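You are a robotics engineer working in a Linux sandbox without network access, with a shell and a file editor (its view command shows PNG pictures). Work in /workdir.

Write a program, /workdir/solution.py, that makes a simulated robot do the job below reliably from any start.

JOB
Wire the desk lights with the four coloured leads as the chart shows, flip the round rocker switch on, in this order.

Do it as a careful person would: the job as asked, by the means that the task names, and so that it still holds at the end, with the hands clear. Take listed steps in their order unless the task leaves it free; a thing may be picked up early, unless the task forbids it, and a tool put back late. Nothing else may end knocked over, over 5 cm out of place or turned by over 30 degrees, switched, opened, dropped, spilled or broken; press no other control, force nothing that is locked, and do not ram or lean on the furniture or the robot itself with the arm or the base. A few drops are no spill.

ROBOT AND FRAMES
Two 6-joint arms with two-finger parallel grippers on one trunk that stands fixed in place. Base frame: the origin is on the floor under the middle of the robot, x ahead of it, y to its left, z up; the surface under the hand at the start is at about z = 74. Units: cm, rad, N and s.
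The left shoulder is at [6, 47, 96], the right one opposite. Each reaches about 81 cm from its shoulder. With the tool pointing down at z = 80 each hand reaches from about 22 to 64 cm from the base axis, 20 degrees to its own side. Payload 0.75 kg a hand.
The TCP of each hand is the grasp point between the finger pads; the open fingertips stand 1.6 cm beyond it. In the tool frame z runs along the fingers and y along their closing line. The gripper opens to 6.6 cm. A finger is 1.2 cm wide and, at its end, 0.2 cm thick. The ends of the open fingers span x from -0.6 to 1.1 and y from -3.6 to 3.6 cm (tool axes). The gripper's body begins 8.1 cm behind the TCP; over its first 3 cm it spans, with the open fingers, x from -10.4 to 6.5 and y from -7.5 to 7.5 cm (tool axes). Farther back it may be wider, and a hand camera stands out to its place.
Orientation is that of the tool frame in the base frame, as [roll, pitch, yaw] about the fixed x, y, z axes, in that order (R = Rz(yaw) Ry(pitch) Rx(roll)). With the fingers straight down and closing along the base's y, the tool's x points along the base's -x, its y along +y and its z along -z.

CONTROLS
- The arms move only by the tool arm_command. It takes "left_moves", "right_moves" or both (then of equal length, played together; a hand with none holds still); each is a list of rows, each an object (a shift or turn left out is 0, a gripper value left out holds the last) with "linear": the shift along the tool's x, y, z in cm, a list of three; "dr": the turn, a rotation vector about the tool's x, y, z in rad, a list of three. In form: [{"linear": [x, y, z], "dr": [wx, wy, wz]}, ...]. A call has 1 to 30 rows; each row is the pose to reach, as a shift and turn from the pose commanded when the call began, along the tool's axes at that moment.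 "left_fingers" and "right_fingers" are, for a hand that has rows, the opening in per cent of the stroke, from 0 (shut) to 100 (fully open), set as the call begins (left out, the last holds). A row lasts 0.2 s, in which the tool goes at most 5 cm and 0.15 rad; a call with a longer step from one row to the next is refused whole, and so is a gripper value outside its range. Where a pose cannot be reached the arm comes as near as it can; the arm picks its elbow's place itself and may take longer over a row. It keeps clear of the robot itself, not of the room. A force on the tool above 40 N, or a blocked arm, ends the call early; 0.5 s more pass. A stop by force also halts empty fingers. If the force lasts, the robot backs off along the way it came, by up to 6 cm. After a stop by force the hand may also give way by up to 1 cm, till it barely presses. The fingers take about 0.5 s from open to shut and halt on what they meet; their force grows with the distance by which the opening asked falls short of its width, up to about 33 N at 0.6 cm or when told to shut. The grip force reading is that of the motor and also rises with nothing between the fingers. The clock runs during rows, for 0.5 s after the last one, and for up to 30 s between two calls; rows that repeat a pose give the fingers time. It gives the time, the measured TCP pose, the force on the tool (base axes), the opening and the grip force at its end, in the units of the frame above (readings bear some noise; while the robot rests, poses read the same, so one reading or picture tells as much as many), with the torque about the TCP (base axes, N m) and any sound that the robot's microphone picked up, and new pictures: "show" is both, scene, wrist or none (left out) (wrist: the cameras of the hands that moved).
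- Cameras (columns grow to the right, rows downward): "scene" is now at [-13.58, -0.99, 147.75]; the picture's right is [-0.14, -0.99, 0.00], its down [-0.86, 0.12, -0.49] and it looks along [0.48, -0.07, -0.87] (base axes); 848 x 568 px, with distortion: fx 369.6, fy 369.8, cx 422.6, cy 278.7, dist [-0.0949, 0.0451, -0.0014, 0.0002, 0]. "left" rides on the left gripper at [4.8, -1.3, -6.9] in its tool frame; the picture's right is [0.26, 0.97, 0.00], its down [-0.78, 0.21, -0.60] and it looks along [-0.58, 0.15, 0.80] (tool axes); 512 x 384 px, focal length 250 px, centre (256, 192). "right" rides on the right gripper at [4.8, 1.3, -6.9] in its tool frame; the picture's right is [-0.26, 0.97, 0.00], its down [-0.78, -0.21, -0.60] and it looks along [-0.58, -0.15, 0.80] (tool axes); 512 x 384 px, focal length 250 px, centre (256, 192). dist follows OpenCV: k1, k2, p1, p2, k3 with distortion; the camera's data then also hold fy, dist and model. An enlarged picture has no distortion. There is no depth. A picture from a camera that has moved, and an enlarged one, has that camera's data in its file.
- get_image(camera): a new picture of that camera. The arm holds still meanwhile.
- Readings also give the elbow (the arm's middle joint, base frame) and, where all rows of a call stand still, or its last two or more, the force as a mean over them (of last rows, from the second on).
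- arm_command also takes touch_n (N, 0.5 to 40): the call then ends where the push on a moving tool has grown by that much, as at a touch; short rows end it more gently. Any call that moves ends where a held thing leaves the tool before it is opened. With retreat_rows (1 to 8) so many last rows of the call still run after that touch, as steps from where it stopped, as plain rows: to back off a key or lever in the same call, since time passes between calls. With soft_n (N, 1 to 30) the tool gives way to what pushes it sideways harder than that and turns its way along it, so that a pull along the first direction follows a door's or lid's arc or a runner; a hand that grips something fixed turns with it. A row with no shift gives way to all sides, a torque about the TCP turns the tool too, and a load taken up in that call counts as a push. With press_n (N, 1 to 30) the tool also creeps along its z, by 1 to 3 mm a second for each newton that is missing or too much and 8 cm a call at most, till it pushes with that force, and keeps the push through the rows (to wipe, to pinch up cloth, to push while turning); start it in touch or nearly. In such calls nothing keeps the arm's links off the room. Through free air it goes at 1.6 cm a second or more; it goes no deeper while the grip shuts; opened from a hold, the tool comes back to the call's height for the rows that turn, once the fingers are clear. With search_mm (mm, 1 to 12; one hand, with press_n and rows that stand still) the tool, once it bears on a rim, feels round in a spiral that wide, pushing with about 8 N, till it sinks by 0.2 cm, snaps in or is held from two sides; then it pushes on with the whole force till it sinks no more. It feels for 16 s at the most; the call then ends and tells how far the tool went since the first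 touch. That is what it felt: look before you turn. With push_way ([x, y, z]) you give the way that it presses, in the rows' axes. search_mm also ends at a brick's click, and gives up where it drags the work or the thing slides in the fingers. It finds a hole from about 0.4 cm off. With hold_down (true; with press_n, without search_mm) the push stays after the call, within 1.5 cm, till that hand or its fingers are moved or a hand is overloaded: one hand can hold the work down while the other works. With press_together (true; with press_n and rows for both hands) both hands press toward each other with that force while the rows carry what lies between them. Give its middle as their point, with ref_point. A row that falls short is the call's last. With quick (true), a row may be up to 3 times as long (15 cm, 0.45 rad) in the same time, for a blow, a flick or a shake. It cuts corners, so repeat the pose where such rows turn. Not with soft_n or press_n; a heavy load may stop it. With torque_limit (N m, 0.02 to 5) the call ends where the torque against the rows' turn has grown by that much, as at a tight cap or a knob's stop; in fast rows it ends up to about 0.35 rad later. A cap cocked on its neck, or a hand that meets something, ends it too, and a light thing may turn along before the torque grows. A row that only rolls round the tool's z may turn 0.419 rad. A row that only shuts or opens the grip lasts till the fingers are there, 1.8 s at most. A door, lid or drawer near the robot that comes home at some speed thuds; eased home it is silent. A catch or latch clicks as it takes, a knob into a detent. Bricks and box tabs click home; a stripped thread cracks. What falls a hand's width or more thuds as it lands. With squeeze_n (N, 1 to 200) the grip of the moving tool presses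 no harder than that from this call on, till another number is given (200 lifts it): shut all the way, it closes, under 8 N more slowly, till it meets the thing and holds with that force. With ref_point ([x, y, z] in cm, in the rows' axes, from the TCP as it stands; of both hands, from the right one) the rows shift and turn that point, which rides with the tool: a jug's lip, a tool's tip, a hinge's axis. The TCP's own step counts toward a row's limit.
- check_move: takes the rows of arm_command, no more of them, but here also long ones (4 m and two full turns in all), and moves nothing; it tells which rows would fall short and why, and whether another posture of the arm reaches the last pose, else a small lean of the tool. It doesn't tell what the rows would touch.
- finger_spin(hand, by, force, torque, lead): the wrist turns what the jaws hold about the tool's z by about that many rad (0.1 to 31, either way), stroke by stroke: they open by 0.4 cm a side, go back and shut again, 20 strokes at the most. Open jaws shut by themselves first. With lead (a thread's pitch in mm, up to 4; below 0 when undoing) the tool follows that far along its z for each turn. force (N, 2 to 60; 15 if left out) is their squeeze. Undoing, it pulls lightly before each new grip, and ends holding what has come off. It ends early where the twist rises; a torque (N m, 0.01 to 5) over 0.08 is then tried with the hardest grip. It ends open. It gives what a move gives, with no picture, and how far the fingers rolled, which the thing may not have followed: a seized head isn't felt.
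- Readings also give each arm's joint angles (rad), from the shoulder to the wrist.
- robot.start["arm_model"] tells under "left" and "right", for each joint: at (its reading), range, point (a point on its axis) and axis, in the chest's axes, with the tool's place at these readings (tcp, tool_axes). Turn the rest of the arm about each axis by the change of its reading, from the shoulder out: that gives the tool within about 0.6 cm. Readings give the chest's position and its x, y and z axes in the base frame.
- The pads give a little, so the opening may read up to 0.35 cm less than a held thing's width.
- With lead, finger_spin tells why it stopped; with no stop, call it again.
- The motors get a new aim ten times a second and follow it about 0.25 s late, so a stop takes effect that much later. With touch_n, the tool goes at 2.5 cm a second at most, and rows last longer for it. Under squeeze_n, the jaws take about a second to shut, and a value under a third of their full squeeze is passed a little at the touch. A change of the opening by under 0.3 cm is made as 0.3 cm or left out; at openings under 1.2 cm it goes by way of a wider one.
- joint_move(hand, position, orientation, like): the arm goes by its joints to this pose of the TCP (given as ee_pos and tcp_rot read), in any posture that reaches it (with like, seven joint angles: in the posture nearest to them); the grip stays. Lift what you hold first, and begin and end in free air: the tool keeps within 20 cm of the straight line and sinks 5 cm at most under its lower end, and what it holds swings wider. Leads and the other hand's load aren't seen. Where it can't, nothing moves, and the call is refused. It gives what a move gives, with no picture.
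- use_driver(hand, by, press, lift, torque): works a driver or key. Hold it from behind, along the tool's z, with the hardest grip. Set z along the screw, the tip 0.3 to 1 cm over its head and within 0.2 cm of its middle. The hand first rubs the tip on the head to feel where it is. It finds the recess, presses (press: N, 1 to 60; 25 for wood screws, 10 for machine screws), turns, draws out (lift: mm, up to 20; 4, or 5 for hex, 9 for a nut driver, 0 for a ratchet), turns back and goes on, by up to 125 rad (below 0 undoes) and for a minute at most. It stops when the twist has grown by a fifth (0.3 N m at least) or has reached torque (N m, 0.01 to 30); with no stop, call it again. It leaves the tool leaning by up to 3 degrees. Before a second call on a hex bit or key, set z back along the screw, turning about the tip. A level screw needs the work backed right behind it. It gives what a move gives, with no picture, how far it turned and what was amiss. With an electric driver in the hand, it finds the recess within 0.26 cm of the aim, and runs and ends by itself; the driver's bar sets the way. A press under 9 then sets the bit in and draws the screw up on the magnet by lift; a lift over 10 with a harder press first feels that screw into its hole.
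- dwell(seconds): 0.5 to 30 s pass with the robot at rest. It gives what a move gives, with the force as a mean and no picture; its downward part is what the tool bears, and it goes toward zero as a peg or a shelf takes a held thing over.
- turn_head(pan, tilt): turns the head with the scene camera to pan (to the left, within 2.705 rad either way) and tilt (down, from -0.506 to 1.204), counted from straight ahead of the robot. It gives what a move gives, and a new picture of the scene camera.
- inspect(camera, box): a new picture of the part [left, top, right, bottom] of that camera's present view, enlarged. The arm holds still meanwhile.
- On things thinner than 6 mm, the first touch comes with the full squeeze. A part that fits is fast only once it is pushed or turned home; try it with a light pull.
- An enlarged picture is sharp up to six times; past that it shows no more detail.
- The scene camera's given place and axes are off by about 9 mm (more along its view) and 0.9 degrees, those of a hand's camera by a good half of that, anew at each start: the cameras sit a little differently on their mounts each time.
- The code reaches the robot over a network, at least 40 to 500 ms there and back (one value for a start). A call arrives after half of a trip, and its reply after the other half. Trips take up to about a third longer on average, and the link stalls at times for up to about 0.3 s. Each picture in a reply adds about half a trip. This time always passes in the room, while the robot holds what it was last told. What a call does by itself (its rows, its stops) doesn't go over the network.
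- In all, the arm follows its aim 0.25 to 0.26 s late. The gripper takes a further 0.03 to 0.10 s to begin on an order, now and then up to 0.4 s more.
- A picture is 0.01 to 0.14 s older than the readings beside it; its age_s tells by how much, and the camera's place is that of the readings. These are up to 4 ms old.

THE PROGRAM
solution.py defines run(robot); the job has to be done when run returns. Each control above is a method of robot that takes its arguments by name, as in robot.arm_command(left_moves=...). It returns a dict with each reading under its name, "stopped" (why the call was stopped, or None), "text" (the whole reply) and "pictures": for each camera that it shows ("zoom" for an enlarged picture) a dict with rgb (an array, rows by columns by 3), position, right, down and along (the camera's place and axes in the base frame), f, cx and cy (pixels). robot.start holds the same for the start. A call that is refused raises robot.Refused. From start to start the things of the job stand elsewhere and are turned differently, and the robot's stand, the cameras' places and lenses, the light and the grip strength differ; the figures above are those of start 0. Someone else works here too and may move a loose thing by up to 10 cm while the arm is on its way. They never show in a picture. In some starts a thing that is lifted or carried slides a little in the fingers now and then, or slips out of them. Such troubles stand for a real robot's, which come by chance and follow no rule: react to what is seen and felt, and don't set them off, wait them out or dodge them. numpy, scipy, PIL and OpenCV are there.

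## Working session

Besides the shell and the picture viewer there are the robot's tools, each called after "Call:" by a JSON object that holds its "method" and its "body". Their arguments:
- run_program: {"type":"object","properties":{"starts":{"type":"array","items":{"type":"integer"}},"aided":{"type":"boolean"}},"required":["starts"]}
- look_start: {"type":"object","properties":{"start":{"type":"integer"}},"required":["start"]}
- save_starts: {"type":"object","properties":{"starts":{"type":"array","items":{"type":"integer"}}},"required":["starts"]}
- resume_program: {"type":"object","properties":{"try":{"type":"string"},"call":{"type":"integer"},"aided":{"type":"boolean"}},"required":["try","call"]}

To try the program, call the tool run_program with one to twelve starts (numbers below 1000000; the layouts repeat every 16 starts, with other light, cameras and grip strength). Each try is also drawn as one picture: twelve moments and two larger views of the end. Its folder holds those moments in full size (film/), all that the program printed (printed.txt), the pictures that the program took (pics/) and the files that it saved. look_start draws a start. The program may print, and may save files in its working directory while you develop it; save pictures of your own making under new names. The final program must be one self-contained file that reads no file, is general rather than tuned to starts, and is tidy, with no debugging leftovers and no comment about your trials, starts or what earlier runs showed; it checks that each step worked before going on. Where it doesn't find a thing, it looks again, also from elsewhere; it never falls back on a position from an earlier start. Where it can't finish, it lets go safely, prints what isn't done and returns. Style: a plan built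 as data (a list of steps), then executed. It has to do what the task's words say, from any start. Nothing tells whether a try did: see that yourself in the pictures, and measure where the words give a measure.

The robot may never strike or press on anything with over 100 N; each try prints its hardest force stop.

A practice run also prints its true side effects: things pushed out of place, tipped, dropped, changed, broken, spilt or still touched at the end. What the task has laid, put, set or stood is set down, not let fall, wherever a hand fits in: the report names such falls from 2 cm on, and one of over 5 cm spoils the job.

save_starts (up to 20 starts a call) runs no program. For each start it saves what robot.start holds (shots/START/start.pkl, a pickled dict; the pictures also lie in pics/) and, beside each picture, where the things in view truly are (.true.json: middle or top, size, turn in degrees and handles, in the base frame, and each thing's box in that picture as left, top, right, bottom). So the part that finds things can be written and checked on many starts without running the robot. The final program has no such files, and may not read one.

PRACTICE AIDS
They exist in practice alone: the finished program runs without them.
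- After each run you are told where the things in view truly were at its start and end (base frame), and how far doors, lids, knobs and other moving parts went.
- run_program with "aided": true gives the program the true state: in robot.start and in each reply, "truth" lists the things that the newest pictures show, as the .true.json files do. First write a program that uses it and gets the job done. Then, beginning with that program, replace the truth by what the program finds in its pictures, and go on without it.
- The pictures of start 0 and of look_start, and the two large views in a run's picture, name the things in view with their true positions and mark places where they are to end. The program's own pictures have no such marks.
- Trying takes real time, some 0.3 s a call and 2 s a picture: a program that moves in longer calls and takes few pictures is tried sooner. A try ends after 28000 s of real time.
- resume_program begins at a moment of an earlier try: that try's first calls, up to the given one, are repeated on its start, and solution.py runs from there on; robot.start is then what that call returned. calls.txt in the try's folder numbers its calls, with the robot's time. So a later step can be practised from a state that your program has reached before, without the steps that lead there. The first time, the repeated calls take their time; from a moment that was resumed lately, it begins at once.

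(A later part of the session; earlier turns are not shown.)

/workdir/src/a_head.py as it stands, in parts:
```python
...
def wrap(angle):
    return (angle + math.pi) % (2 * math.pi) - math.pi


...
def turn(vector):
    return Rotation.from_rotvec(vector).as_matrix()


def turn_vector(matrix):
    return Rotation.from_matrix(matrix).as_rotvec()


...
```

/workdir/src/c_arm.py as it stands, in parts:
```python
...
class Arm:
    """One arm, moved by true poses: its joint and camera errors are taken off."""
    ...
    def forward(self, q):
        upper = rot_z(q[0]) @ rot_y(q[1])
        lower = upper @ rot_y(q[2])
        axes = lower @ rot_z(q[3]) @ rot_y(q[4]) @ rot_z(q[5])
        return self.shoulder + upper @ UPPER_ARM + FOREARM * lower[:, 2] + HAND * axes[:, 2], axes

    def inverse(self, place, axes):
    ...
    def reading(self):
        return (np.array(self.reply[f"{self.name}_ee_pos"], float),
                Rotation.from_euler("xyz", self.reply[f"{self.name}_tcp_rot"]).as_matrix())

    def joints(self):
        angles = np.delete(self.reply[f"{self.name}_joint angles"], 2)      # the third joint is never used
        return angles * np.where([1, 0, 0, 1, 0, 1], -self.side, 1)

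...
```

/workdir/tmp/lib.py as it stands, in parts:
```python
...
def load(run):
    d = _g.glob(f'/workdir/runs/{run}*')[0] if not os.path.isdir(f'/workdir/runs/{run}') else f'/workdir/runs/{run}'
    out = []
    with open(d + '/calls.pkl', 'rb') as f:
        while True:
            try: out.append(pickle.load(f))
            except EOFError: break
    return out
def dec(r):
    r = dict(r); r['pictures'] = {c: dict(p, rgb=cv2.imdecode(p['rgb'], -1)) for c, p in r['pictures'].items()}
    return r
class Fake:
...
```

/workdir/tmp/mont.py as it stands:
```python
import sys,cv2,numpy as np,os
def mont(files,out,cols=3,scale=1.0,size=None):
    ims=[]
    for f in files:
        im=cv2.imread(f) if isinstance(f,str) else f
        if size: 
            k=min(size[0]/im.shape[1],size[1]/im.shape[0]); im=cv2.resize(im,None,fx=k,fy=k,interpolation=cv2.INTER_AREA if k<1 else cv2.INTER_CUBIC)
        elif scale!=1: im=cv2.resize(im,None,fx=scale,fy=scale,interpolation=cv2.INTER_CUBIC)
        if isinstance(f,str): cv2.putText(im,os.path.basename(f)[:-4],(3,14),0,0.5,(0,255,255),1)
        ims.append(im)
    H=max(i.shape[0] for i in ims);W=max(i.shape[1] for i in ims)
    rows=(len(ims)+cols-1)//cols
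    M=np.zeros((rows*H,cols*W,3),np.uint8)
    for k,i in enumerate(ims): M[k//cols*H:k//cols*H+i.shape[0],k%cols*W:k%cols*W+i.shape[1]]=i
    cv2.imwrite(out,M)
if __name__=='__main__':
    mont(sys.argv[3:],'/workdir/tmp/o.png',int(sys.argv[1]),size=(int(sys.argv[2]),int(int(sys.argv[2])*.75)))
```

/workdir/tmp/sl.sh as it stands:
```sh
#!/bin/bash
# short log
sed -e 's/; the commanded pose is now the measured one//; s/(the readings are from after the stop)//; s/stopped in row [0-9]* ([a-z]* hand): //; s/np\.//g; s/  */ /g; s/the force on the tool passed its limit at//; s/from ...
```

Call:
{"method": "run_program", "body": {"starts": [0,7]}}

```text
start 0: the program ran to its end; ended at 330 s after 190 calls; force stops 5, the hardest at 52 N; side effects: red lead a is still touched; picture: runs/013_start0/film.png
truly, at the start (base frame, cm): blue lead middle [29.4, -4.5, 74.3]; blue plug middle [41.8, -1.4, 74.7], turned -92.0 degrees; blue plug middle [41.8, -7.9, 74.7], turned -91.0 degrees; red lead middle [30.3, 8.9, 74.3]; red plug middle [41.3, 15.6, 74.7], turned -73.0 degrees; red plug middle [43.1, 9.4, 74.7], turned -73.0 degrees; green lead middle [27.5, -23.7, 74.3]; green plug middle [40.2, -24.6, 74.7], turned -108.0 degrees; green plug middle [38.2, -30.7, 74.7], turned -108.0 degrees; yellow lead middle [29.9, 36.5, 74.3]; yellow plug middle [41.9, 32.4, 74.7], turned -123.0 degrees; yellow plug middle [38.4, 27.0, 74.7], turned -123.0 degrees; round rocker switch middle [51.8, 1.5, 79.0], turned to -10.0 degrees (shut -10.0, open 10.0); wiring chart middle [65.2, -1.4, 87.3], turned -91.0 degrees
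truly, at the end (base frame, cm): blue lead middle [34.0, 31.2, 74.9]; blue plug middle [46.5, 37.0, 76.4], turned -90.0 degrees; blue plug middle [46.5, 23.8, 76.4], turned -90.0 degrees; red lead middle [24.6, -28.0, 97.9]; red plug middle [30.1, -33.9, 119.4], turned -62.0 degrees; red plug middle [27.1, -31.7, 76.2], turned 91.0 degrees; green lead middle [27.5, -23.7, 74.3]; green plug middle [40.2, -24.6, 74.7], turned -108.0 degrees; green plug middle [38.2, -30.7, 74.7], turned -108.0 degrees; yellow lead middle [29.9, 36.5, 74.3]; yellow plug middle [41.9, 32.4, 74.7], turned -123.0 degrees; yellow plug middle [38.4, 27.0, 74.7], turned -124.0 degrees; round rocker switch middle [51.8, 1.5, 79.0], turned to -10.0 degrees (shut -10.0, open 10.0); hinge tub middle [59.5, 60.0, 77.4], turned -90.0 degrees; try square middle [67.6, 43.6, 74.7], turned -85.0 degrees
truly, parts that move: round rocker switch turns from -10 (shut) to 10 (open) degrees: -10 at the start, -10 to -10 on the way, -10 at the end
Trying to wire the red lead: the plug did not snap in
Trying to wire the red lead: stopped in row 14 (right hand): the arm was blocked (upper arm on something outside); the commanded pose is now the measu
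ValueError: math domain error
real 504

start 7: the program ran to its end; ended at 866 s after 491 calls; force stops 9, the hardest at 47 N; side effects: none; picture: runs/013_start7/film.png
truly, at the start (base frame, cm): blue lead middle [28.7, -6.6, 74.3]; blue plug middle [41.1, -3.3, 74.7], turned -88.0 degrees; blue plug middle [41.3, -9.6, 74.7], turned -94.0 degrees; red lead middle [31.6, -2.0, 74.4]; red plug middle [39.7, 7.2, 74.7], turned -58.0 degrees; red plug middle [44.6, 1.9, 74.7], turned -60.0 degrees; green lead middle [30.7, -18.1, 74.3]; green plug middle [43.5, -18.4, 74.7], turned -104.0 degrees; green plug middle [41.8, -24.6, 74.7], turned -105.0 degrees; yellow lead middle [36.5, 16.2, 74.3]; yellow plug middle [49.0, 19.1, 74.7], turned -91.0 degrees; yellow plug middle [48.8, 12.7, 74.7], turned -91.0 degrees; round rocker switch middle [56.8, -3.4, 79.0], turned to -10.0 degrees (shut -10.0, open 10.0); wiring chart middle [69.7, 2.3, 87.3], turned -90.0 degrees
truly, at the end (base frame, cm): blue lead middle [38.9, 25.1, 74.9]; blue plug middle [51.5, 32.0, 76.4], turned -90.0 degrees; blue plug middle [51.5, 18.8, 76.4], turned -90.0 degrees; red lead middle [40.2, -22.0, 74.9]; red plug middle [51.5, -6.7, 76.4], turned -89.0 degrees; red plug middle [51.5, -37.0, 76.4], turned -91.0 degrees; green lead middle [40.2, -6.1, 75.0]; green plug middle [51.5, 9.2, 76.4], turned -90.0 degrees; green plug middle [51.5, -20.5, 76.4], turned -90.0 degrees; yellow lead middle [39.2, 4.9, 76.6]; yellow plug middle [51.5, -0.2, 76.4], turned 88.0 degrees; yellow plug middle [51.5, 14.0, 76.4], turned -90.0 degrees; round rocker switch middle [56.8, -3.4, 79.0], turned to -10.0 degrees (shut -10.0, open 10.0); baluster middle [17.5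, 78.7, 79.2], turned -90.0 degrees; hinge tub middle [64.5, 55.0, 77.4], turned -90.0 degrees
truly, parts that move: round rocker switch turns from -10 (shut) to 10 (open) degrees: -10 at the start, -10 to -9.7 on the way, -10 at the end
Trying to wire the blue lead: stopped in row 3 (left hand): the force on the tool passed its limit at 40 N (the readings are from after the stop); the
Trying to wire the yellow lead: the plug did not snap in
Trying to flip the rocker switch on: the lamps did not light up
Trying to flip the rocker switch on: the lamps did not light up
Trying to flip the rocker switch on: the lamps did not light up
Trying to flip the rocker switch on: the lamps did not light up
Not done: flip the rocker switch on; take the hands away
real 1160
```

```bash
cd /workdir && tmp/sl.sh 013_start0 190; echo; tmp/sl.sh 013_start7 190
```

```text
[57] calibrate -> {'scene': 264, 'right': 365, 'left': 406}
[66] survey -> <red [41.18 15.65] 20 fit 0.87> <red [43.01 9.55] 20 fit 0.85> <yellow [41.92 32.5] -30 fit 0.91> <yellow [38.32 27.15] -30 fit 0.91> <green [ 38.05 -30.56] -20 fit 0.87> <gre
[66] choose_order -> (('blue', 'red', 'yellow', 'green'), array([ 47.9 , 37.16, 76.62, 47.86, -31.91, 76.73]))
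[69] survey -> <blue [41.79 -1.36] 0 fit 0.92> <blue [41.74 -7.8] 0 fit 0.92> gaps {}
[69] pick left <blue [41.79 -1.36] 0 fit 0.92> 0.17
[71] landing_for -> <blue [41.72 -1.21] -1 fit 0.96> 0 False
[76] grip -> 0 width 1.3 miss [-0.07 0.05 -0.04]
[77] hoist left over [33.37 -5.82] tail [34.38 10.5 ] end [42.37 37.16]
[82] insert left 0
[85] measure_hold -> [0.08 0. 1.2 ] pitch 9.3
[89] press 4 miss [ 0.05 -0.03 0.05] pose [-0. 9. 0.]
[90] press -> snap went [ 0.68 -0.01 0.07] t 134.1
[98] survey -> <blue [29.42 15.32] -70 fit 0.88> gaps {0: -0.13}
[98] pick left <blue [29.42 15.32] -70 fit 0.88> 0.26
[100] landing_for -> <blue [29.4 15.38] -74 fit 0.97> 0 False
[105] grip -> 0 width 1.27 miss [-0.06 -0.06 0.22]
[106] insert left 1
[109] measure_hold -> [-0.18 0. 1.03] pitch 16.1
[113] press 4 miss [-0.08 0.03 0.01] pose [-0. 16. 0.]
[114] press -> snap went [0.87 0.09 0.08] t 168.3
[122] survey -> gaps {0: -0.14, 1: -0.1}
[125] survey -> <red [41.81 14.95] 60 fit 0.91> <red [43.54 9.07] 60 fit 0.89> gaps {}
[125] pick left <red [41.81 14.95] 60 fit 0.91> 0.44
[127] landing_for -> <red [41.74 14.93] 60 fit 0.95> 0 False
[133] grip -> 0 width 1.27 miss [ 0.03 -0.06 -0.12]
[134] hoist left over [38.28 6.67] tail [ 37.38 -12. ] end [41.98 -1.63]
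[139] insert left 5
[142] measure_hold -> [0.14 0. 1.36] pitch 16.4
[146] press 4 miss [-0.01 0.01 -0.03] pose [-0. 16. -8.]
[147] press -> went [ 0.55 0.06 -0.24] t 242.6
[147] press follow miss [0. 0. 0.] pose [-1. 13. -4.]
 [call 148] STOP  50 N 
[148] press -> went [0. 0. 0.] t 244.5
[151] measure_hold -> [0.43 0. 1.11] pitch 5.6
[155] press 5 miss [-0.09 0.02 -0.08] pose [ -0. 6. -15.]
 [call 156] STOP  40 N 
[156] press -> went [0.57 0.17 0.14] t 264.5
[156] press follow miss [0. 0. 0.] pose [ -0. -0. -12.]
 [call 157] STOP  52 N 
[157] press -> went [0. 0. 0.] t 266.4
[160] measure_hold -> [0.52 0. 1.03] pitch -1.4
[164] press 7 miss [0.1 0.03 0. ] pose [ -0. -1. -21.]
 [call 165] STOP  40 N 
[165] press -> went [0.23 0.13 1.31] t 282.2
[165] press follow miss [0. 0. 0.] pose [ -3. -4. -17.]
 [call 166] STOP  40 N 
[166] press -> went [0. 0. 0.] t 284.7
Trying to wire the red lead: the plug did not snap in
[167] lay_down left <red [37.88 -4.16] 0 fit 0.00>
[178] survey -> <red [ 24.64 -12.29] -110 fit 0.88> <red [37.52 -2.98] 10 fit 0.83> gaps {}
[178] pick right <red [37.52 -2.98] 10 fit 0.83> 0.35
[180] landing_for -> <red [37.49 -2.95] 6 fit 0.96> 0 False
[185] grip -> 0 width 1.27 miss [-0.07 -0.11 -0.03]
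[186] hoist right over [30. -6.58] tail [ 35.88 -34.5 ] end [42.01 -1.63]
 [call 190] STOP the arm was blocked (upper arm on something outside)
Trying to wire the red lead: the arm was blocked (upper arm on something outside)
[190] lay_down right <red [ 30.88 -34.55] 0 fit 0.00>
Traceback (most recent call last):
 File "solution.py", line 1501, in execute
 step.action(attempt)
 ~~~~~~~~~~~^^^^^^^^^
 File "solution.py", line 1383, in wire
 self.lay_out(colour, survey)
 ~~~~~~~~~~~~^^^^^^^^^^^^^^^^
 File "solution.py", line 1341, in lay_out
 self.hoist(arm, maximum(survey.cables[colour].mean(0), [30, -inf, 0]), tail.point(2),
 ~~~~~~~~~~^^^^^^^^^^^^^^^^^^^^^^^^^^^^^^^^^^^^^^^^^^^^^^^^^^^^^^^^^^^^^^^^^^^^^^^^^^^^^^^^^
 File "solution.py", line 1564, in g
 r = f(*a, **k)
 File "solution.py", line 1205, in hoist
 arm.move(*(arm.aloft(point, end) for point in laying_path(drop - 2 * UP, end[:3])), step=2.0)
 ~~~~~~~~^^^^^^^^^^^^^^^^^^^^^^^^^^^^^^^^^^^^^^^^^^^^^^^^^^^^^^^^^^^^^^^^^^^^^^^^^^^^^^^^^^^^^
 File "solution.py", line 358, in move
 self.send(self.spaced(rows), opening)
 ~~~~~~~~~^^^^^^^^^^^^^^^^^^^^^^^^^^^^
 File "solution.py", line 323, in send
 raise Trouble(self.reply["stopped"])
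<run_path>.Trouble: the arm was blocked (upper arm on something outside)

During handling of the above exception, another exception occurred:

Traceback (most recent call last):
 File "solution.py", line 1592, in run
 try: _run(_R[0])
 ~~~~^^^^^^^
 File "solution.py", line 1519, in run
 left = [step.what for step in execute(job, wiring(job))]
 ~~~~~~~^^^^^^^^^^^^^^^^^^
 File "solution.py", line 1505, in execute
 job.recover()
 ~~~~~~~~~~~^^
 File "solution.py", line 1435, in recover
 self.lay_down(arm, self.desk.lying(self.held[arm].colour, back, arm.aim[1]))
 ~~~~~~~~~~~~~^^^^^^^^^^^^^^^^^^^^^^^^^^^^^^^^^^^^^^^^^^^^^^^^^^^^^^^^^^^^^^^
 File "solution.py", line 1564, in g
 r = f(*a, **k)
 File "solution.py", line 1212, in lay_down
 self.carry(arm, pose)
 ~~~~~~~~~~^^^^^^^^^^^
 File "solution.py", line 1193, in carry
 arm.move(self.standoff(arm.aim), end, shifted(pose, max(0, end[2] - 2 - pose[2]) * UP), step=2.5)
 ~~~~~~~~^^^^^^^^^^^^^^^^^^^^^^^^^^^^^^^^^^^^^^^^^^^^^^^^^^^^^^^^^^^^^^^^^^^^^^^^^^^^^^^^^^^^^^^^^
 File "solution.py", line 349, in move
 path = [self.eased(pose) for pose in path]
 ~~~~~~~~~~^^^^^^
 File "solution.py", line 330, in eased
 if self.reaches(pose, -0.03):
 ~~~~~~~~~~~~^^^^^^^^^^^^^
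 File "solution.py", line 240, in reaches
 q = self.joints_for(pose)
 File "solution.py", line 237, in joints_for
 return self.inverse(pose[:3], axes_of(pose)) - self.errors[:6]
 ~~~~~~~~~~~~^^^^^^^^^^^^^^^^^^^^^^^^^
 File "solution.py", line 230, in inverse
 - math.acos((upper ** 2 + span ** 2 - FOREARM ** 2) / (2 * upper * span)))
 ~~~~~~~~~^^^^^^^^^^^^^^^^^^^^^^^^^^^^^^^^^^^^^^^^^^^^^^^^^^^^^^^^^^^^^^
ValueError: math domain error

[57] calibrate -> {'left': 499, 'right': 316, 'scene': 237}
[66] survey -> <red [44.06 1.49] 30 fit 0.91> <red [39.11 6.74] 30 fit 0.90> <yellow [48.59 18.56] 0 fit 0.89> <yellow [48.3 12.19] 0 fit 0.87> <green [ 40.78 -25.06] -20 fit 0.83> <green [ 
[66] choose_order -> (('blue', 'red', 'yellow', 'green'), array([ 52.7 , 31.33, 76.38, 51.82, -37.6 , 76.4 ]))
[69] survey -> <blue [40.54 -3.75] 0 fit 0.88> <blue [40.62 -9.99] 0 fit 0.84> gaps {}
[69] pick left <blue [40.54 -3.75] 0 fit 0.88> 0.35
[71] landing_for -> <blue [40.38 -3.75] 1 fit 0.96> 0 False
[76] grip -> 0 width 1.29 miss [0.11 0.12 0.13]
[77] hoist left over [35.25 -8.11] tail [37.31 13.5 ] end [46.76 31.4 ]
[82] insert left 0
[85] measure_hold -> [-0.18 0. 1.14] pitch 21.6
[89] press 4 miss [ 0.1 -0.07 -0.01] pose [-1. 22. 0.]
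[90] press -> snap went [0.94 0.04 0.09] t 160.6
[98] survey -> <blue [27.12 15.54] -80 fit 0.81> gaps {0: -0.09}
[98] pick left <blue [27.12 15.54] -80 fit 0.81> 0.00
[100] landing_for -> <blue [27.22 15.61] -77 fit 0.97> 0.6 True
[105] grip -> 0 width 1.29 miss [-0.09 0.01 0.09]
[107] lay_down left <blue [35.31 15.] 0 fit 0.00>
[118] survey -> <blue [35.55 14.67] -40 fit 0.86> gaps {0: -0.09}
[118] pick left <blue [35.55 14.67] -40 fit 0.86> 0.26
[120] landing_for -> <blue [35.68 14.69] -35 fit 0.96> 0 False
[125] grip -> 0 width 1.29 miss [-0.05 0.05 -0.06]
[126] insert left 1
[129] measure_hold -> [0.03 0. 1.13] pitch 18.3
[135] measure_hold -> [0.05 0. 1.07] pitch 20.0
[139] press 4 miss [0.01 0.06 0.06] pose [-1. 20. 0.]
[140] press -> went [0.51 0.05 0.11] t 241.4
[140] press follow miss [0. 0. 0.] pose [-0. 17. 1.]
 [call 141] STOP  44 N 
[141] press -> went [0. 0. 0.] t 244.8
 [call 143] STOP  40 N 
Trying to wire the blue lead:  40 N 
[143] lay_down left <blue [42.31 17.59] 0 fit 0.00>
[154] survey -> <blue [42.41 17.55] -10 fit 0.84> gaps {0: -0.09}
[154] pick left <blue [42.41 17.55] -10 fit 0.84> 0.35
[156] landing_for -> <blue [42.35 17.62] -8 fit 0.96> 1.8 True
[162] grip -> 0 width 1.29 miss [-0.08 -0.02 0.05]
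[164] insert left 1
[167] measure_hold -> [-0.07 0. 1.48] pitch 23.1
[171] press 4 miss [0.08 0.12 0.06] pose [-1. 23. 0.]
[172] press -> snap went [0.98 0.1 0.14] t 299.2
[180] survey -> gaps {0: -0.09, 1: -0.05}
[183] survey -> <red [39.72 6.15] 60 fit 0.87> <red [43.2 -1.21] 40 fit 0.87> gaps {}
[183] pick right <red [39.72 6.15] 60 fit 0.87> 0.35
[185] landing_for -> <red [39.62 6.14] 57 fit 0.95> 0 False
[191] grip -> 0 width 1.29 miss [-0.06 -0.16 -0.16]
[192] hoist right over [36.01 -5.17] tail [ 44.81 -37.5 ] end [46.55 -7.25]
[197] insert right 5
[200] measure_hold -> [ 0.21 -0. 1.41] pitch 21.5
[204] press 4 miss [ 0.05 -0.04 0.06] pose [-1. 22. 0.]
[205] press -> snap went [ 0.88 -0.11 0.09] t 366.7
[213] survey -> <red [ 38.57 -31.97] -50 fit 0.84> gaps {5: -0.1}
[213] pick right <red [ 38.57 -31.97] -50 fit 0.84> 0.26
[215] landing_for -> <red [ 38.51 -31.99] -55 fit 0.97> 0 False
[220] grip -> 0 width 1.29 miss [0.09 0.01 0.02]
[221] insert right 7
[224] measure_hold -> [-0.07 -0. 1.22] pitch 14.9
[228] press 4 miss [-0.07 -0.05 0. ] pose [-1. 15. 0.]
[229] press -> snap went [ 0.88 -0.16 0.1 ] t 406.3
[237] survey -> gaps {5: -0.09, 7: -0.11}
[240] survey -> <yellow [48.37 12.2] 0 fit 0.86> <yellow [48.65 18.53] 0 fit 0.60> gaps {}
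[240] pick left <yellow [48.37 12.2] 0 fit 0.86> 0.35
[242] landing_for -> <yellow [48.31 12.22] -1 fit 0.95> 0 False
[247] grip -> 0 width 1.29 miss [-0.08 0.11 -0.06]
[248] hoist left over [39.56 14.98] tail [43.31 -4.5 ] end [46.73 13.43]
[253] insert left 2
[256] measure_hold -> [0. 0. 1.2] pitch 21.4
[260] press 4 miss [0.01 0.07 0.02] pose [-1. 21. 0.]
[261] press -> snap went [0.99 0.1 0.07] t 480.5
[269] survey -> <yellow [39.47 1.52] -40 fit 0.90> gaps {2: -0.1}
[269] pick left <yellow [39.47 1.52] -40 fit 0.90> 0.52
[271] landing_for -> <yellow [39.39 1.67] -38 fit 0.94> 0 False
[276] grip -> 0 width 1.29 miss [-0.09 -0.08 0.02]
[277] insert left 4
[280] measure_hold -> [-0.05 0. 1.19] pitch 31.2
[286] measure_hold -> [-0.04 0. 1.18] pitch 31.4
[290] press 4 miss [ 0.07 -0.06 0.06] pose [-1. 31. 0.]
 [call 291] STOP  40 N 
[291] press -> went [ 0.62 -0.06 -0.39] t 526.1
[291] press follow miss [0. 0. 0.] pose [-0. 29. 1.]
 [call 292] left hand out of reach, approached as far as the arm can: row 1 (row 1: joint 2 at its end (1 is at the shoulder); short by 0.0 cm and 0.0 rad)
[292] press -> went [0. 0. 0.] t 527.1
[295] measure_hold -> [-0. 0. 1.04] pitch 23.7
[301] measure_hold -> [0. 0. 1.] pitch 22.4
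[305] press 5 miss [0.14 0.03 0.02] pose [-1. 22. -8.]
 [call 306] STOP  40 N 
[306] press -> went [ 0.67 0. -0.36] t 548.4
[306] press follow miss [0. 0. 0.] pose [-1. 18. -5.]
 [call 307] STOP  40 N 
 [call 307] left hand out of reach, approached as far as the arm can: row 6 (row 6: joint 2 at its end (1 is at the shoulder); short by 0.0 cm and 0.0 rad)
[307] press -> went [0. 0. 0.] t 550.9
[310] measure_hold -> [0.84 0. 0.49] pitch 30.3
[314] press 7 miss [0.09 0. 0.05] pose [-1. 30. -8.]
[315] press -> went [ 0.28 -0.49 0.14] t 577.8
[315] press follow miss [0. 0. 0.] pose [-5. 28. -8.]
 [call 316] STOP  44 N 
[316] press -> went [0. 0. 0.] t 579.3
Trying to wire the yellow lead: the plug did not snap in
[317] lay_down left <yellow [42.31 -2.05] 0 fit 0.00>
[328] survey -> <yellow [43.37 -2.18] -10 fit 0.90> gaps {2: -0.1}
[328] pick right <yellow [43.37 -2.18] -10 fit 0.90> 0.61
[330] landing_for -> <yellow [43.28 -2.19] -11 fit 0.96> 0 False
[336] grip -> 0 width 1.29 miss [-0.18 -0.18 -0.21]
[337] insert right 4
[340] measure_hold -> [ 0.16 -0. 1.79] pitch 32.8
[344] press 4 miss [-0.05 -0.11 -0.09] pose [-1. 33. 0.]
[345] press -> went [ 0.05 0.75 -0.4 ] t 625.1
[348] measure_hold -> [ 0.19 -0. 1.77] pitch 33.0
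[354] measure_hold -> [ 0.17 -0. 1.76] pitch 32.8
[360] measure_hold -> [ 0.18 -0. 1.74] pitch 33.2
[364] press 5 miss [-0.31 0.39 0.21] pose [-1. 33. 0.]
[365] press -> snap went [1.01 0.35 0.22] t 649.6
[373] survey -> gaps {2: -0.08, 4: -0.07}
[376] survey -> <green [ 41.28 -24.34] -40 fit 0.84> <green [ 42.6 -14.25] -30 fit 0.82> gaps {}
[376] pick right <green [ 41.28 -24.34] -40 fit 0.84> 0.35
[378] landing_for -> <green [ 41.33 -24.4] -41 fit 0.94> 0 False
[383] grip -> 0 width 1.29 miss [-0.21 -0.24 -0.01]
[384] hoist right over [ 38.01 -15.28] tail [44.81 6. ] end [ 46.2 -21.04]
[389] insert right 6
[392] measure_hold -> [-0.02 -0. 1.34] pitch 20.4
[398] measure_hold -> [-0.04 -0. 1.39] pitch 20.1
[402] press 4 miss [ 0.06 -0.07 0.05] pose [-1. 20. 0.]
[403] press -> snap went [ 0.89 -0.07 0. ] t 724.8
[411] survey -> <green [34.53 -1.43] 40 fit 0.80> gaps {6: -0.1}
[411] pick left <green [34.53 -1.43] 40 fit 0.80> 0.35
[413] landing_for -> <green [34.27 -1.32] 38 fit 0.94> -0.5 False
[418] grip -> 0 width 1.29 miss [-0.21 0.04 0.11]
[419] insert left 3
[422] measure_hold -> [0.18 0. 0.86] pitch 19.6
[426] press 4 miss [-0.02 -0.01 0.12] pose [-1. 20. 0.]
[427] press -> snap went [ 0.9 0.08 -0.09] t 764.2
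[435] survey -> gaps {3: -0.02, 6: -0.1}
[438] survey -> gaps {5: -0.08, 7: -0.09, 2: -0.1, 4: -0.08, 3: -0.02, 6: -0.11, 0: -0.1, 1: -0.08}
[438] switch_on 0
[443] grip -> 0 width 0.0 miss [0.12 0.06 0.17]
[446] press follow miss [-0.03 0.05 -0.01] pose [41. 36. 0.]
[447] press -> went [0. 0. 0.] t 793.2
[452] lamps_lit -> 0
Trying to flip the rocker switch on: the lamps did not light up
[452] switch_on 1
[456] grip -> 0 width 0.0 miss [0.05 0.09 0.05]
[459] press follow miss [0.06 0.07 0.09] pose [41. 36. 0.]
 [call 460] STOP  40 N 
[460] press -> went [0. 0. 0.] t 813.8
[465] lamps_lit -> 0
Trying to flip the rocker switch on: the lamps did not light up
[465] switch_on 2
[469] grip -> 0 width 0.0 miss [-0.03 0.06 0.18]
[472] press follow miss [0.17 0.03 0.13] pose [41. 36. 0.]
 [call 473] STOP  47 N 
[473] press -> went [0. 0. 0.] t 833.9
[478] lamps_lit -> 0
Trying to flip the rocker switch on: the lamps did not light up
[478] switch_on 3
[482] grip -> 0 width 0.0 miss [-0.03 0.15 0.26]
[485] press follow miss [ 0.05 0.02 -0. ] pose [41. 36. 0.]
 [call 486] STOP  40 N 
[486] press -> went [0. 0. 0.] t 857.2
[491] lamps_lit -> 0
Trying to flip the rocker switch on: the lamps did not light up
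Not done: flip the rocker switch on; take the hands away
```

View /workdir/runs/013_start7/film.png

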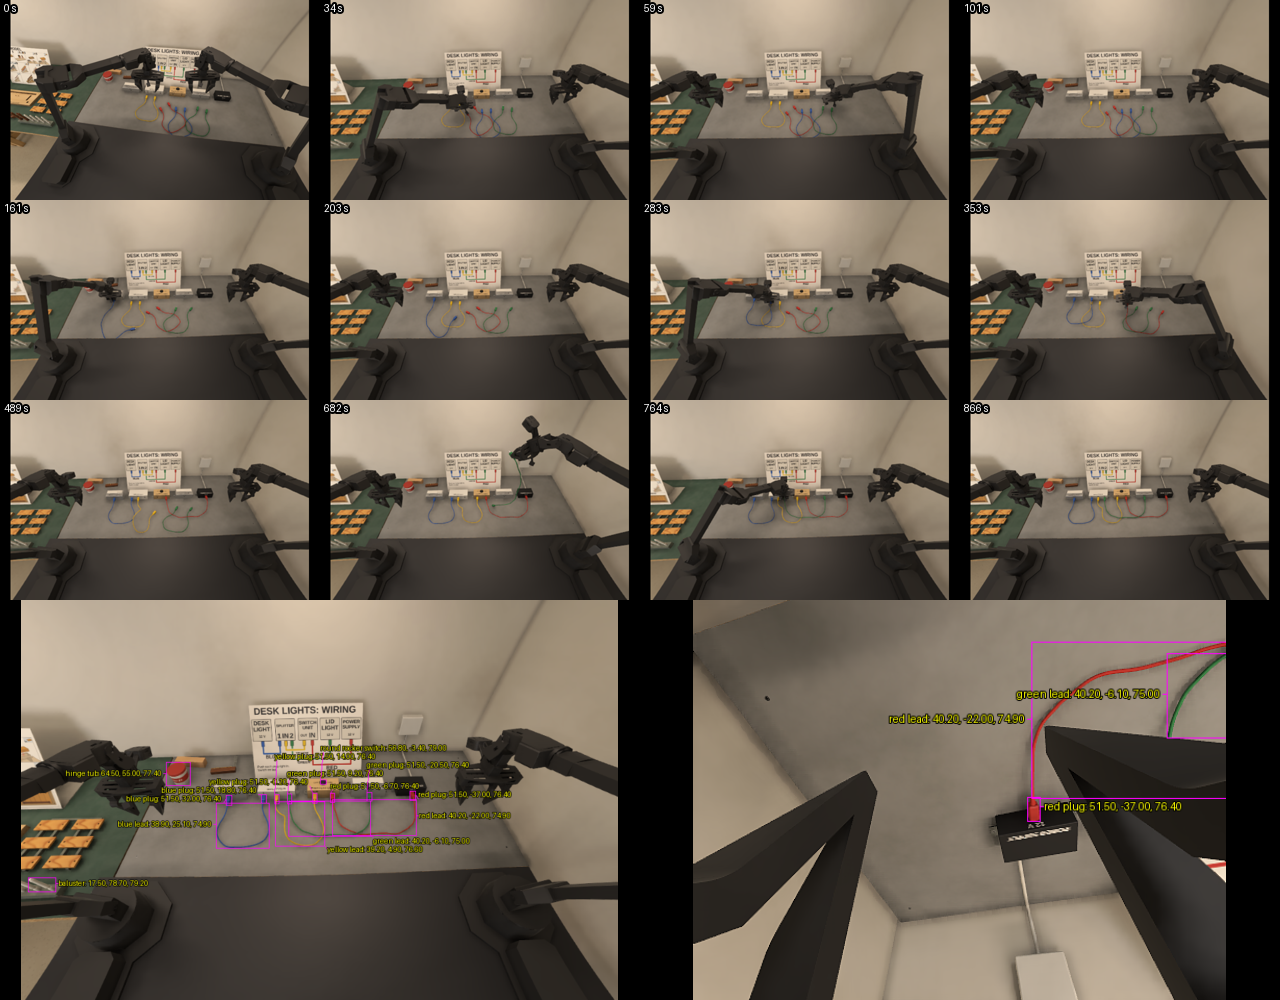

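```bash
cd /workdir && cat src/g_panel.py && cat > tmp/t16.py <<'EOF'
exec(open('/workdir/tmp/lib.py').read())
calls=load('013_start7')
ims=[]
for i in range(436,465):
    n,kw,r=calls[i]
    print(i,n,{k:(v if not isinstance(v,list) or len(str(v))<50 else len(v)) for k,v in kw.items()},r.get('left_ee_pos'),r.get('right_ee_pos'),r.get('right_force'))
    if n=='inspect' and i>438: ims.append(cv2.cvtColor(dec(r)['pictures']['zoom']['rgb'],cv2.COLOR_RGB2BGR))
mont([cv2.resize(i,(640,440)) for i in ims[:4]],'tmp/o.png',2)
print(calls[447][2]['text']); print(calls[460][2]['text'])
EOF
python3 tmp/t16.py
```

```text
# --------------------------------------------------------------------------- chart and switch

def chart_colours(view, point):
    """The colours of the chart's plug symbols from left to right, or None.

    The chart draws the sockets in the order in which they stand."""
    names = list(view.masks)
    labels = sum((k + 1) * view.masks[name].astype(int) for k, name in enumerate(names))
    scale, votes = view.scale(point), []
    for row in labels:
        runs = [(label, len(list(run))) for label, run in itertools.groupby(row.tolist())]
        colours = tuple(names[label - 1] for label, length in runs if label and 0.25 < length / scale < 2)
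        if sorted(colours) == sorted(2 * names):
            votes.append(colours)
    best = max(set(votes), key=votes.count, default=None)
    return best if votes.count(best) > 0.6 * scale else None


def find_rocker(view, middle, inward, half_sizes):
    """The middle of the round rocker on a level plane and the way to its ON side, or None."""
    step, left = 0.05, np.cross(UP, inward)
    grid = plane_grid(middle, left, inward, half_sizes, step)
    flat = view.flatten(view.grey, grid).astype(np.float32)
    reach = round(1.7 / step)
    radius = np.hypot(*np.mgrid[-reach:reach + 1, -reach:reach + 1]) * step
    pattern = np.clip((radius - ROCKER_RADIUS) / step, 0, 1).astype(np.float32)
    contrast = cv2.matchTemplate(flat, pattern, cv2.TM_CCOEFF_NORMED)
    _, score, _, (column, row) = cv2.minMaxLoc(contrast)
    if score < 0.75:
        return None
    centre = grid[row + reach, column + reach]
    label_lengths = {}
    for side in (1, -1):
        label = view.flatten(view.grey, plane_grid(centre + 2.75 * side * left, left, inward, (1.25, 0.5), step))
        ink = np.flatnonzero(label.min(0) < 0.65 * np.median(label))
        label_lengths[side] = np.ptp(ink) if len(ink) else math.inf
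    return centre, min(label_lengths, key=label_lengths.get) * left       # "ON" is shorter than "OFF"


def lamps_lit(before, after, middle, inward):
    """How many patches on top of the boxes have lit up between two views."""
    step = 0.2
    grid = plane_grid(middle, np.cross(UP, inward), inward, (48, 5), step)
    dark, bright = (view.flatten(view.rgb.min(2), grid).astype(np.float32) for view in (before, after))
    lit = cv2.morphologyEx((bright - dark > 10).astype(np.uint8), cv2.MORPH_OPEN, disc(0.6 / step))
    return cv2.connectedComponents(lit)[0] - 1


436 inspect {'camera': 'scene', 'box': [218, 267, 372, 370]} None None None
437 inspect {'camera': 'scene', 'box': [338, 264, 491, 366]} None None None
438 inspect {'camera': 'scene', 'box': [457, 260, 609, 361]} None None None
439 inspect {'camera': 'scene', 'box': [214, 126, 608, 391]} None None None
440 inspect {'camera': 'scene', 'box': [340, 211, 482, 307]} None None None
441 arm_command {'right_moves': 16, 'right_fingers': 100.0} [29.87, 43.4, 98.41] [55.71, -3.85, 84.81] [-5.1, -4.4, 1.2]
442 inspect {'camera': 'right', 'box': [76, 0, 417, 256]} None None None
443 arm_command {'right_moves': [{}, {}, {}], 'right_fingers': 0.0} [29.87, 43.4, 98.41] [55.8, -3.77, 84.88] [-3.7, -2.2, 0.9]
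444 arm_command {'right_moves': 2} [29.86, 43.4, 98.41] [55.86, -3.8, 84.2] [-2.3, -1.7, 1.7]
445 arm_command {'right_moves': 1} [29.86, 43.4, 98.41] [55.96, -3.8, 83.52] [-1.1, -1.4, 1.8]
446 arm_command {'right_moves': 1} [29.86, 43.4, 98.41] [55.98, -3.81, 82.81] [-0.4, 0.7, 1.2]
447 arm_command {'right_moves': 20, 'press_n': 12, 'push_way': 3} [29.86, 43.4, 98.4] [56.4, -3.36, 81.89] [-4.4, -3.7, 11.3]
448 arm_command {'right_moves': 5} [29.86, 43.4, 98.4] [55.76, -3.78, 84.0] [5.2, 3.2, -2.6]
449 arm_command {'right_moves': 1} [29.86, 43.39, 98.4] [55.73, -3.83, 85.86] [-0.2, 0.2, -2.4]
450 arm_command {'right_moves': 13, 'right_fingers': 100.0} [29.85, 43.39, 98.39] [31.42, -42.22, 97.64] [3.1, 1.1, -0.3]
451 joint_move {'hand': 'right', 'position': 3, 'orientation': 3, 'like': [0.173, -0.33, 0.0, 2.196, 0.017, 1.215, 0.236]} [29.85, 43.39, 98.39] [31.06, -42.24, 97.94] [2.1, 1.1, -3.0]
452 inspect {'camera': 'scene', 'box': [214, 126, 608, 391]} None None None
453 inspect {'camera': 'scene', 'box': [340, 211, 482, 307]} None None None
454 arm_command {'right_moves': 16, 'right_fingers': 100.0} [29.85, 43.39, 98.39] [55.84, -3.82, 85.02] [-5.2, -4.0, 0.6]
455 inspect {'camera': 'right', 'box': [77, 0, 418, 256]} None None None
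456 arm_command {'right_moves': [{}, {}, {}], 'right_fingers': 0.0} [29.85, 43.39, 98.39] [55.9, -3.8, 85.05] [-2.6, -2.3, 1.6]
457 arm_command {'right_moves': 2} [29.85, 43.39, 98.39] [55.82, -3.93, 84.29] [-0.2, 0.8, 1.3]
458 arm_command {'right_moves': 1} [29.85, 43.39, 98.38] [55.85, -3.89, 83.6] [0.4, 0.5, 1.9]
459 arm_command {'right_moves': 1} [29.85, 43.39, 98.38] [55.82, -3.89, 82.82] [1.7, 1.6, 2.3]
460 arm_command {'right_moves': 20, 'press_n': 20, 'push_way': 3} [29.85, 43.4, 98.38] [56.03, -4.05, 81.98] [-0.9, -1.3, 1.5]
461 arm_command {'right_moves': 5} [29.85, 43.39, 98.38] [56.06, -3.48, 86.12] [0.3, 0.5, -2.7]
462 arm_command {'right_moves': 1} [29.85, 43.39, 98.38] [55.97, -3.37, 87.88] [1.1, 0.1, -3.3]
463 arm_command {'right_moves': 14, 'right_fingers': 100.0} [29.84, 43.39, 98.38] [31.22, -42.08, 98.39] [2.9, 1.1, -0.2]
464 joint_move {'hand': 'right', 'position': 3, 'orientation': 3, 'like': [0.166, -0.368, 0.0, 2.206, 0.037, 1.204, 0.225]} [29.84, 43.39, 98.38] [30.89, -42.32, 98.25] [-3.9, -0.7, -2.0]
time_s: 793.2
left_ee_pos: [29.86, 43.4, 98.4]
left_tcp_rot: [-3.135, 0.007, -3.135]
left_force: [-1.0, -0.4, -0.3]
left_mean force: [-0.66, 0.2, -0.1]
left_torque: [-0.03, -0.07, -0.01]
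left_grip_width: 6.56
left_grip_force: 0.2
left_joint angles: [0.145, -0.358, 0.0, 2.192, 0.005, 1.302, 0.15]
left_elbow: [1.1, 47.71, 126.21]
right_ee_pos: [56.4, -3.36, 81.89]
right_tcp_rot: [3.058, 0.714, -2.548]
right_force: [-4.4, -3.7, 11.3]
right_mean force: [-5.01, -4.13, 10.73]
right_torque: [-0.1, 0.17, -0.03]
right_grip_width: 0.0
right_grip_force: 19.4
right_joint angles: [0.712, 0.876, 0.0, 1.169, 0.019, 0.38, 0.07]
right_elbow: [26.32, -29.5, 110.61]
right joints allow a turn about the tool's z of: [2.967, -3.142]
chest position: [-0.05, -0.0, 96.0]
chest axes: [[1.0, 0.0, 0.0003], [0.0, 1.0, 0.0001], [-0.0003, -0.0001, 1.0]]
head pan, tilt: [-0.002, 0.852]
stops so far: 6, the hardest at 44 N
time_s: 813.8
left_ee_pos: [29.85, 43.4, 98.38]
left_tcp_rot: [-3.136, 0.005, -3.135]
left_force: [0.2, -1.1, 0.6]
left_mean force: [-0.26, 0.32, -0.27]
left_torque: [-0.01, 0.01, 0.02]
left_grip_width: 6.56
left_grip_force: 0.0
left_joint angles: [0.147, -0.358, 0.0, 2.192, 0.005, 1.302, 0.15]
left_elbow: [1.1, 47.71, 126.21]
right_ee_pos: [56.03, -4.05, 81.98]
right_tcp_rot: [3.051, 0.691, -2.55]
right_force: [-0.9, -1.3, 1.5]
right_mean force: [-7.95, -6.75, 10.12]
right_torque: [-0.01, 0.02, 0.01]
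right_grip_width: 0.0
right_grip_force: 0.1
right_joint angles: [0.703, 0.855, 0.0, 1.197, 0.047, 0.394, 0.042]
right_elbow: [26.21, -29.83, 111.19]
right joints allow a turn about the tool's z of: [2.967, -3.142]
chest position: [-0.02, -0.0, 96.0]
chest axes: [[1.0, 0.0001, 0.0], [-0.0001, 1.0, 0.0], [0.0, 0.0, 1.0]]
head pan, tilt: [-0.002, 0.852]
stops so far: 7, the hardest at 44 N
stopped in row 6 (right hand): the force on the tool passed its limit at 40 N (the readings are from after the stop); the commanded pose is now the measured one
```

View /workdir/tmp/o.png

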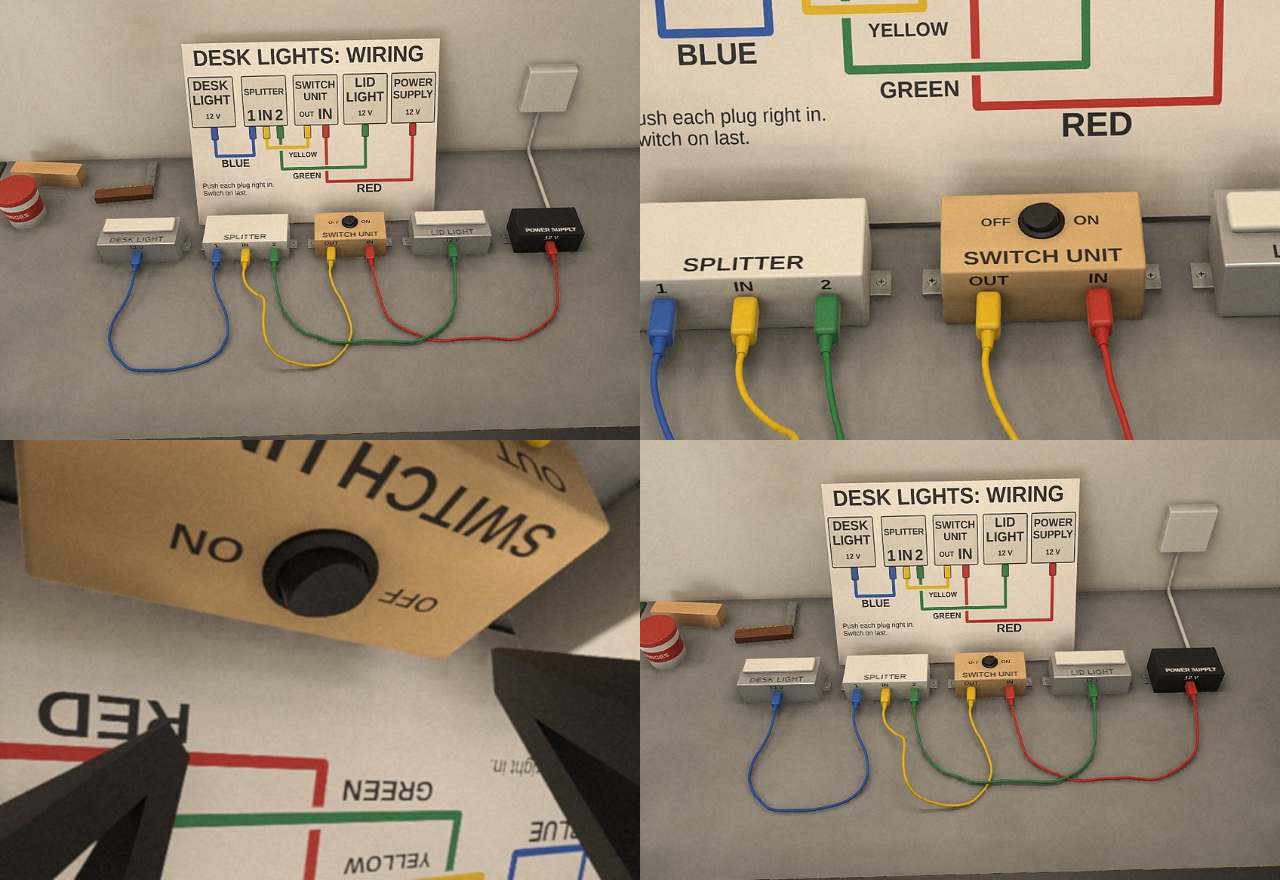

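```bash
cd /workdir && cat > tmp/stiff.py <<'EOF'
exec(open('/workdir/tmp/lib.py').read())
def jac(arm,q):
    p,a=arm.forward(q); J=np.zeros((6,6))
    for i in range(6):
        d=q.copy(); d[i]+=1e-5; p2,a2=arm.forward(d); J[:3,i]=(p2-p)/1e-5/100; J[3:,i]=turn_vector(a2@a.T)/1e-5
    return J
def data(run):
    calls=load(run); robot=Fake(calls); arms={n:Arm(robot,n) for n in('left','right')}; cmd={n:None for n in arms}; D=[]
    for i,(name,kw,r) in enumerate(calls):
        for n,a in arms.items():
            if name=='joint_move' and kw['hand']==n:
                cmd[n]=(np.array(kw['position']),Rotation.from_euler('xyz',kw['orientation']).as_matrix())
            if name=='arm_command' and f'{n}_moves' in kw:
                a.reply=r
                if r['stopped'] or 'press_n' in kw or 'out of reach' in r['text']: cmd[n]=None
                if cmd[n] is None: continue
                row=kw[f'{n}_moves'][-1]; p,ax=cmd[n]; cmd[n]=(p+ax@np.array(row.get('linear',[0,0,0])),ax@turn(row.get('dr',[0,0,0])))
                q=a.joints(); e=wrap(a.inverse(*cmd[n])-a.inverse(*a.reading()))
                tau=jac(a,q).T@np.r_[r[f'{n}_force'],r[f'{n}_torque']]
                D.append(np.r_[n=='left',q,e,tau])
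    return np.array(D)
if __name__=='__main__':
  for run in sys.argv[1:]:
    D=data(run)
    for side in (1,0):
        d=D[D[:,0]==side]; out=[]
        for j in range(6):
            A=np.c_[d[:,7+j],np.ones(len(d)),np.sin(d[:,2]),np.sin(d[:,2]+d[:,3]),np.cos(d[:,2]+d[:,3])]
            x=np.linalg.lstsq(A,d[:,13+j],rcond=None)[0]; res=d[:,13+j]-A@x
            out.append(f'{-x[0]:.0f}({res.std():.2f}/{d[:,13+j].std():.2f} m{d[:,13+j].mean():.2f})')
        print(run,side,len(d),*out)
EOF
python3 tmp/stiff.py 013_start7 013_start0 011_start24 011_start26 011_start28
```

```text
013_start7 1 129 -11(0.35/0.36 m0.11) 31(0.77/0.84 m0.08) 107(0.72/1.23 m0.67) -4(0.10/0.11 m-0.04) -31(0.64/0.73 m0.46) -0(0.03/0.03 m0.00)
013_start7 0 103 4(0.35/0.35 m-0.05) 28(0.64/0.71 m-0.01) 104(0.66/1.04 m0.61) 1(0.09/0.09 m0.04) -23(0.56/0.63 m0.43) -0(0.03/0.03 m-0.00)
013_start0 1 64 -5(0.26/0.27 m-0.01) 19(0.61/0.71 m0.13) 79(0.88/1.16 m0.63) -1(0.09/0.10 m-0.01) -11(0.70/0.77 m0.42) 0(0.03/0.03 m0.01)
013_start0 0 24 8(0.22/0.24 m-0.10) 51(0.33/0.68 m0.28) 61(0.68/0.98 m0.56) -3(0.09/0.10 m0.04) 39(0.40/0.60 m0.32) -1(0.03/0.03 m0.02)
011_start24 1 122 -1(0.31/0.32 m0.08) 30(0.59/0.68 m0.09) 115(0.67/1.12 m0.52) -1(0.10/0.11 m-0.03) 31(0.65/0.74 m0.31) -0(0.03/0.03 m-0.00)
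011_start24 0 80 -2(0.26/0.28 m-0.10) 33(0.54/0.66 m0.19) 114(0.56/0.97 m0.86) -0(0.10/0.11 m0.06) -3(0.55/0.61 m0.48) -0(0.03/0.03 m0.00)
011_start26 1 102 35(0.34/0.38 m0.06) 24(0.84/0.94 m-0.27) 57(0.77/1.01 m0.34) 2(0.11/0.11 m-0.01) -21(0.70/0.75 m0.29) 1(0.03/0.03 m0.01)
011_start26 0 72 39(0.32/0.45 m-0.08) 25(0.62/0.70 m0.09) 82(0.78/1.02 m0.64) 3(0.12/0.13 m0.02) 13(0.64/0.69 m0.39) -1(0.03/0.03 m-0.00)
011_start28 1 454 28(0.35/0.38 m-0.01) 34(0.69/0.82 m0.08) 100(0.76/1.21 m0.49) 9(0.15/0.17 m0.02) -3(0.60/0.68 m0.29) -0(0.03/0.03 m0.00)
011_start28 0 88 -16(0.31/0.33 m0.05) 15(0.76/0.79 m0.10) 81(0.88/1.26 m0.72) 12(0.14/0.16 m0.00) -23(0.75/0.84 m0.43) 0(0.03/0.03 m0.00)
```

```bash
cd /workdir && cat > tmp/t17.py <<'EOF'
exec(open('/workdir/tmp/lib.py').read())
calls=load('013_start0')
for i in (187,188,189,190):
    n,kw,r=calls[i]; print(i,n,r.get('right_ee_pos'),r.get('right_joint angles'),r.get('right_elbow'),r.get('right_force'))
print(calls[190][2]['text'][-600:])
print(calls[0][2]['arm_model']['right'])
for i in (147,148): print([l for l in calls[i][2]['text'].split('\n') if not l.startswith(('right','chest','head'))])
EOF
python3 tmp/t17.py
```

```text
187 arm_command [31.11, -5.88, 126.8] [1.019, -0.159, 0.0, 1.449, 0.016, 0.702, -0.033] [6.6, -46.0, 126.59] [1.3, 0.6, -2.9]
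188 arm_command [30.19, -6.3, 134.11] [1.035, -0.171, 0.0, 1.309, 0.0, 0.689, -0.024] [6.4, -46.29, 126.59] [0.4, 0.1, -2.0]
189 arm_command [35.68, -34.49, 134.48] [0.4, -0.649, 0.0, 1.696, 0.0, 0.723, -0.026] [-6.3, -52.2, 123.49] [1.8, 0.6, 3.6]
190 arm_command [28.46, -34.41, 120.26] [0.532, -0.96, 0.0, 2.201, -0.042, 0.716, 0.026] [-12.21, -57.7, 118.09] [4.9, -3.4, 0.5]
ight_grip_force: 32.4
right_joint angles: [0.532, -0.96, 0.0, 2.201, -0.042, 0.716, 0.026]
right_elbow: [-12.21, -57.7, 118.09]
right joints allow a turn about the tool's z of: [2.967, -2.967]
the right upper arm leant on something, up to 47 N
chest position: [0.01, 0.09, 96.0]
chest axes: [[1.0, 0.0, -0.0002], [0.0, 1.0, -0.001], [0.0002, 0.001, 1.0]]
head pan, tilt: [0.002, 0.852]
hardest press of base, trunk or arm so far: 46 N
stops so far: 6, the hardest at 52 N
stopped in row 14 (right hand): the arm was blocked (upper arm on something outside); the commanded pose is now the measured one
{'at': [0.95574, 0.5215, 0.0, 0.98524, 0.00105, 1.653, 0.94963], 'range': [[-3.05433, 3.05433], [-1.81514, 1.22173], [0.0, 0.0], [0.03491, 3.10669], [-3.05433, 3.05433], [-1.8326, 2.19911], [-3.05433, 3.05433]], 'point': [[6.0, -47.0, -4.8], [6.0, -47.0, 0.0], [6.0, -47.0, 0.0], [17.6, -30.57, 23.04], [29.12, -14.27, 24.32], [34.88, -6.12, 24.96], [34.76, -6.27, 14.49]], 'axis': [[0.0, 0.0, 1.0], [-0.8168, 0.577, 0.0], [0.0, 0.0, 0.0], [-0.8168, 0.577, 0.0], [0.5758, 0.8151, 0.064], [-0.8168, 0.5769, 0.001], [-0.0113, -0.0142, -0.9998]], 'slides': [False, False, False, False, False, False, False], 'tcp': [34.66, -6.4, 4.99], 'tool_axes': [[-0.9999, -0.0055, 0.0106], [-0.0056, 0.9999, -0.0141], [-0.0105, -0.0142, -0.9998]]}
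['time_s: 242.6', 'left_ee_pos: [46.1, -1.43, 77.58]', 'left_tcp_rot: [-3.026, 0.192, -3.091]', 'left_force: [-3.5, -7.1, 0.6]', 'left_mean force: [-14.13, 8.14, 2.51]', 'left_torque: [0.08, 0.32, 0.11]', 'left_grip_width: 1.27', 'left_grip_force: 33.5', 'left_joint angles: [0.908, 1.115, 0.0, 0.684, -0.098, 1.14, 0.979]', 'left_elbow: [24.19, 23.68, 103.81]', "left joints allow a turn about the tool's z of: [4.014, -2.094]", 'the left tool went since the first touch: [0.55, 0.06, -0.24]']
['time_s: 244.5', 'left_ee_pos: [46.55, -1.42, 77.31]', 'left_tcp_rot: [-2.96, 0.209, -3.047]', 'left_force: [1.4, -1.7, 6.6]', 'left_torque: [0.08, 0.42, 0.1]', 'left_grip_width: 1.3', 'left_grip_force: 33.2', 'left_joint angles: [0.897, 1.07, 0.0, 0.794, -0.084, 1.012, 1.005]', 'left_elbow: [24.19, 24.2, 105.2]', "left joints allow a turn about the tool's z of: [4.014, -1.92]", 'stops so far: 1, the hardest at 50 N', 'stopped in row 7 (left hand): the force on the tool passed its limit at 50 N (the readings are from after the stop); the commanded pose is now the measured one']
```

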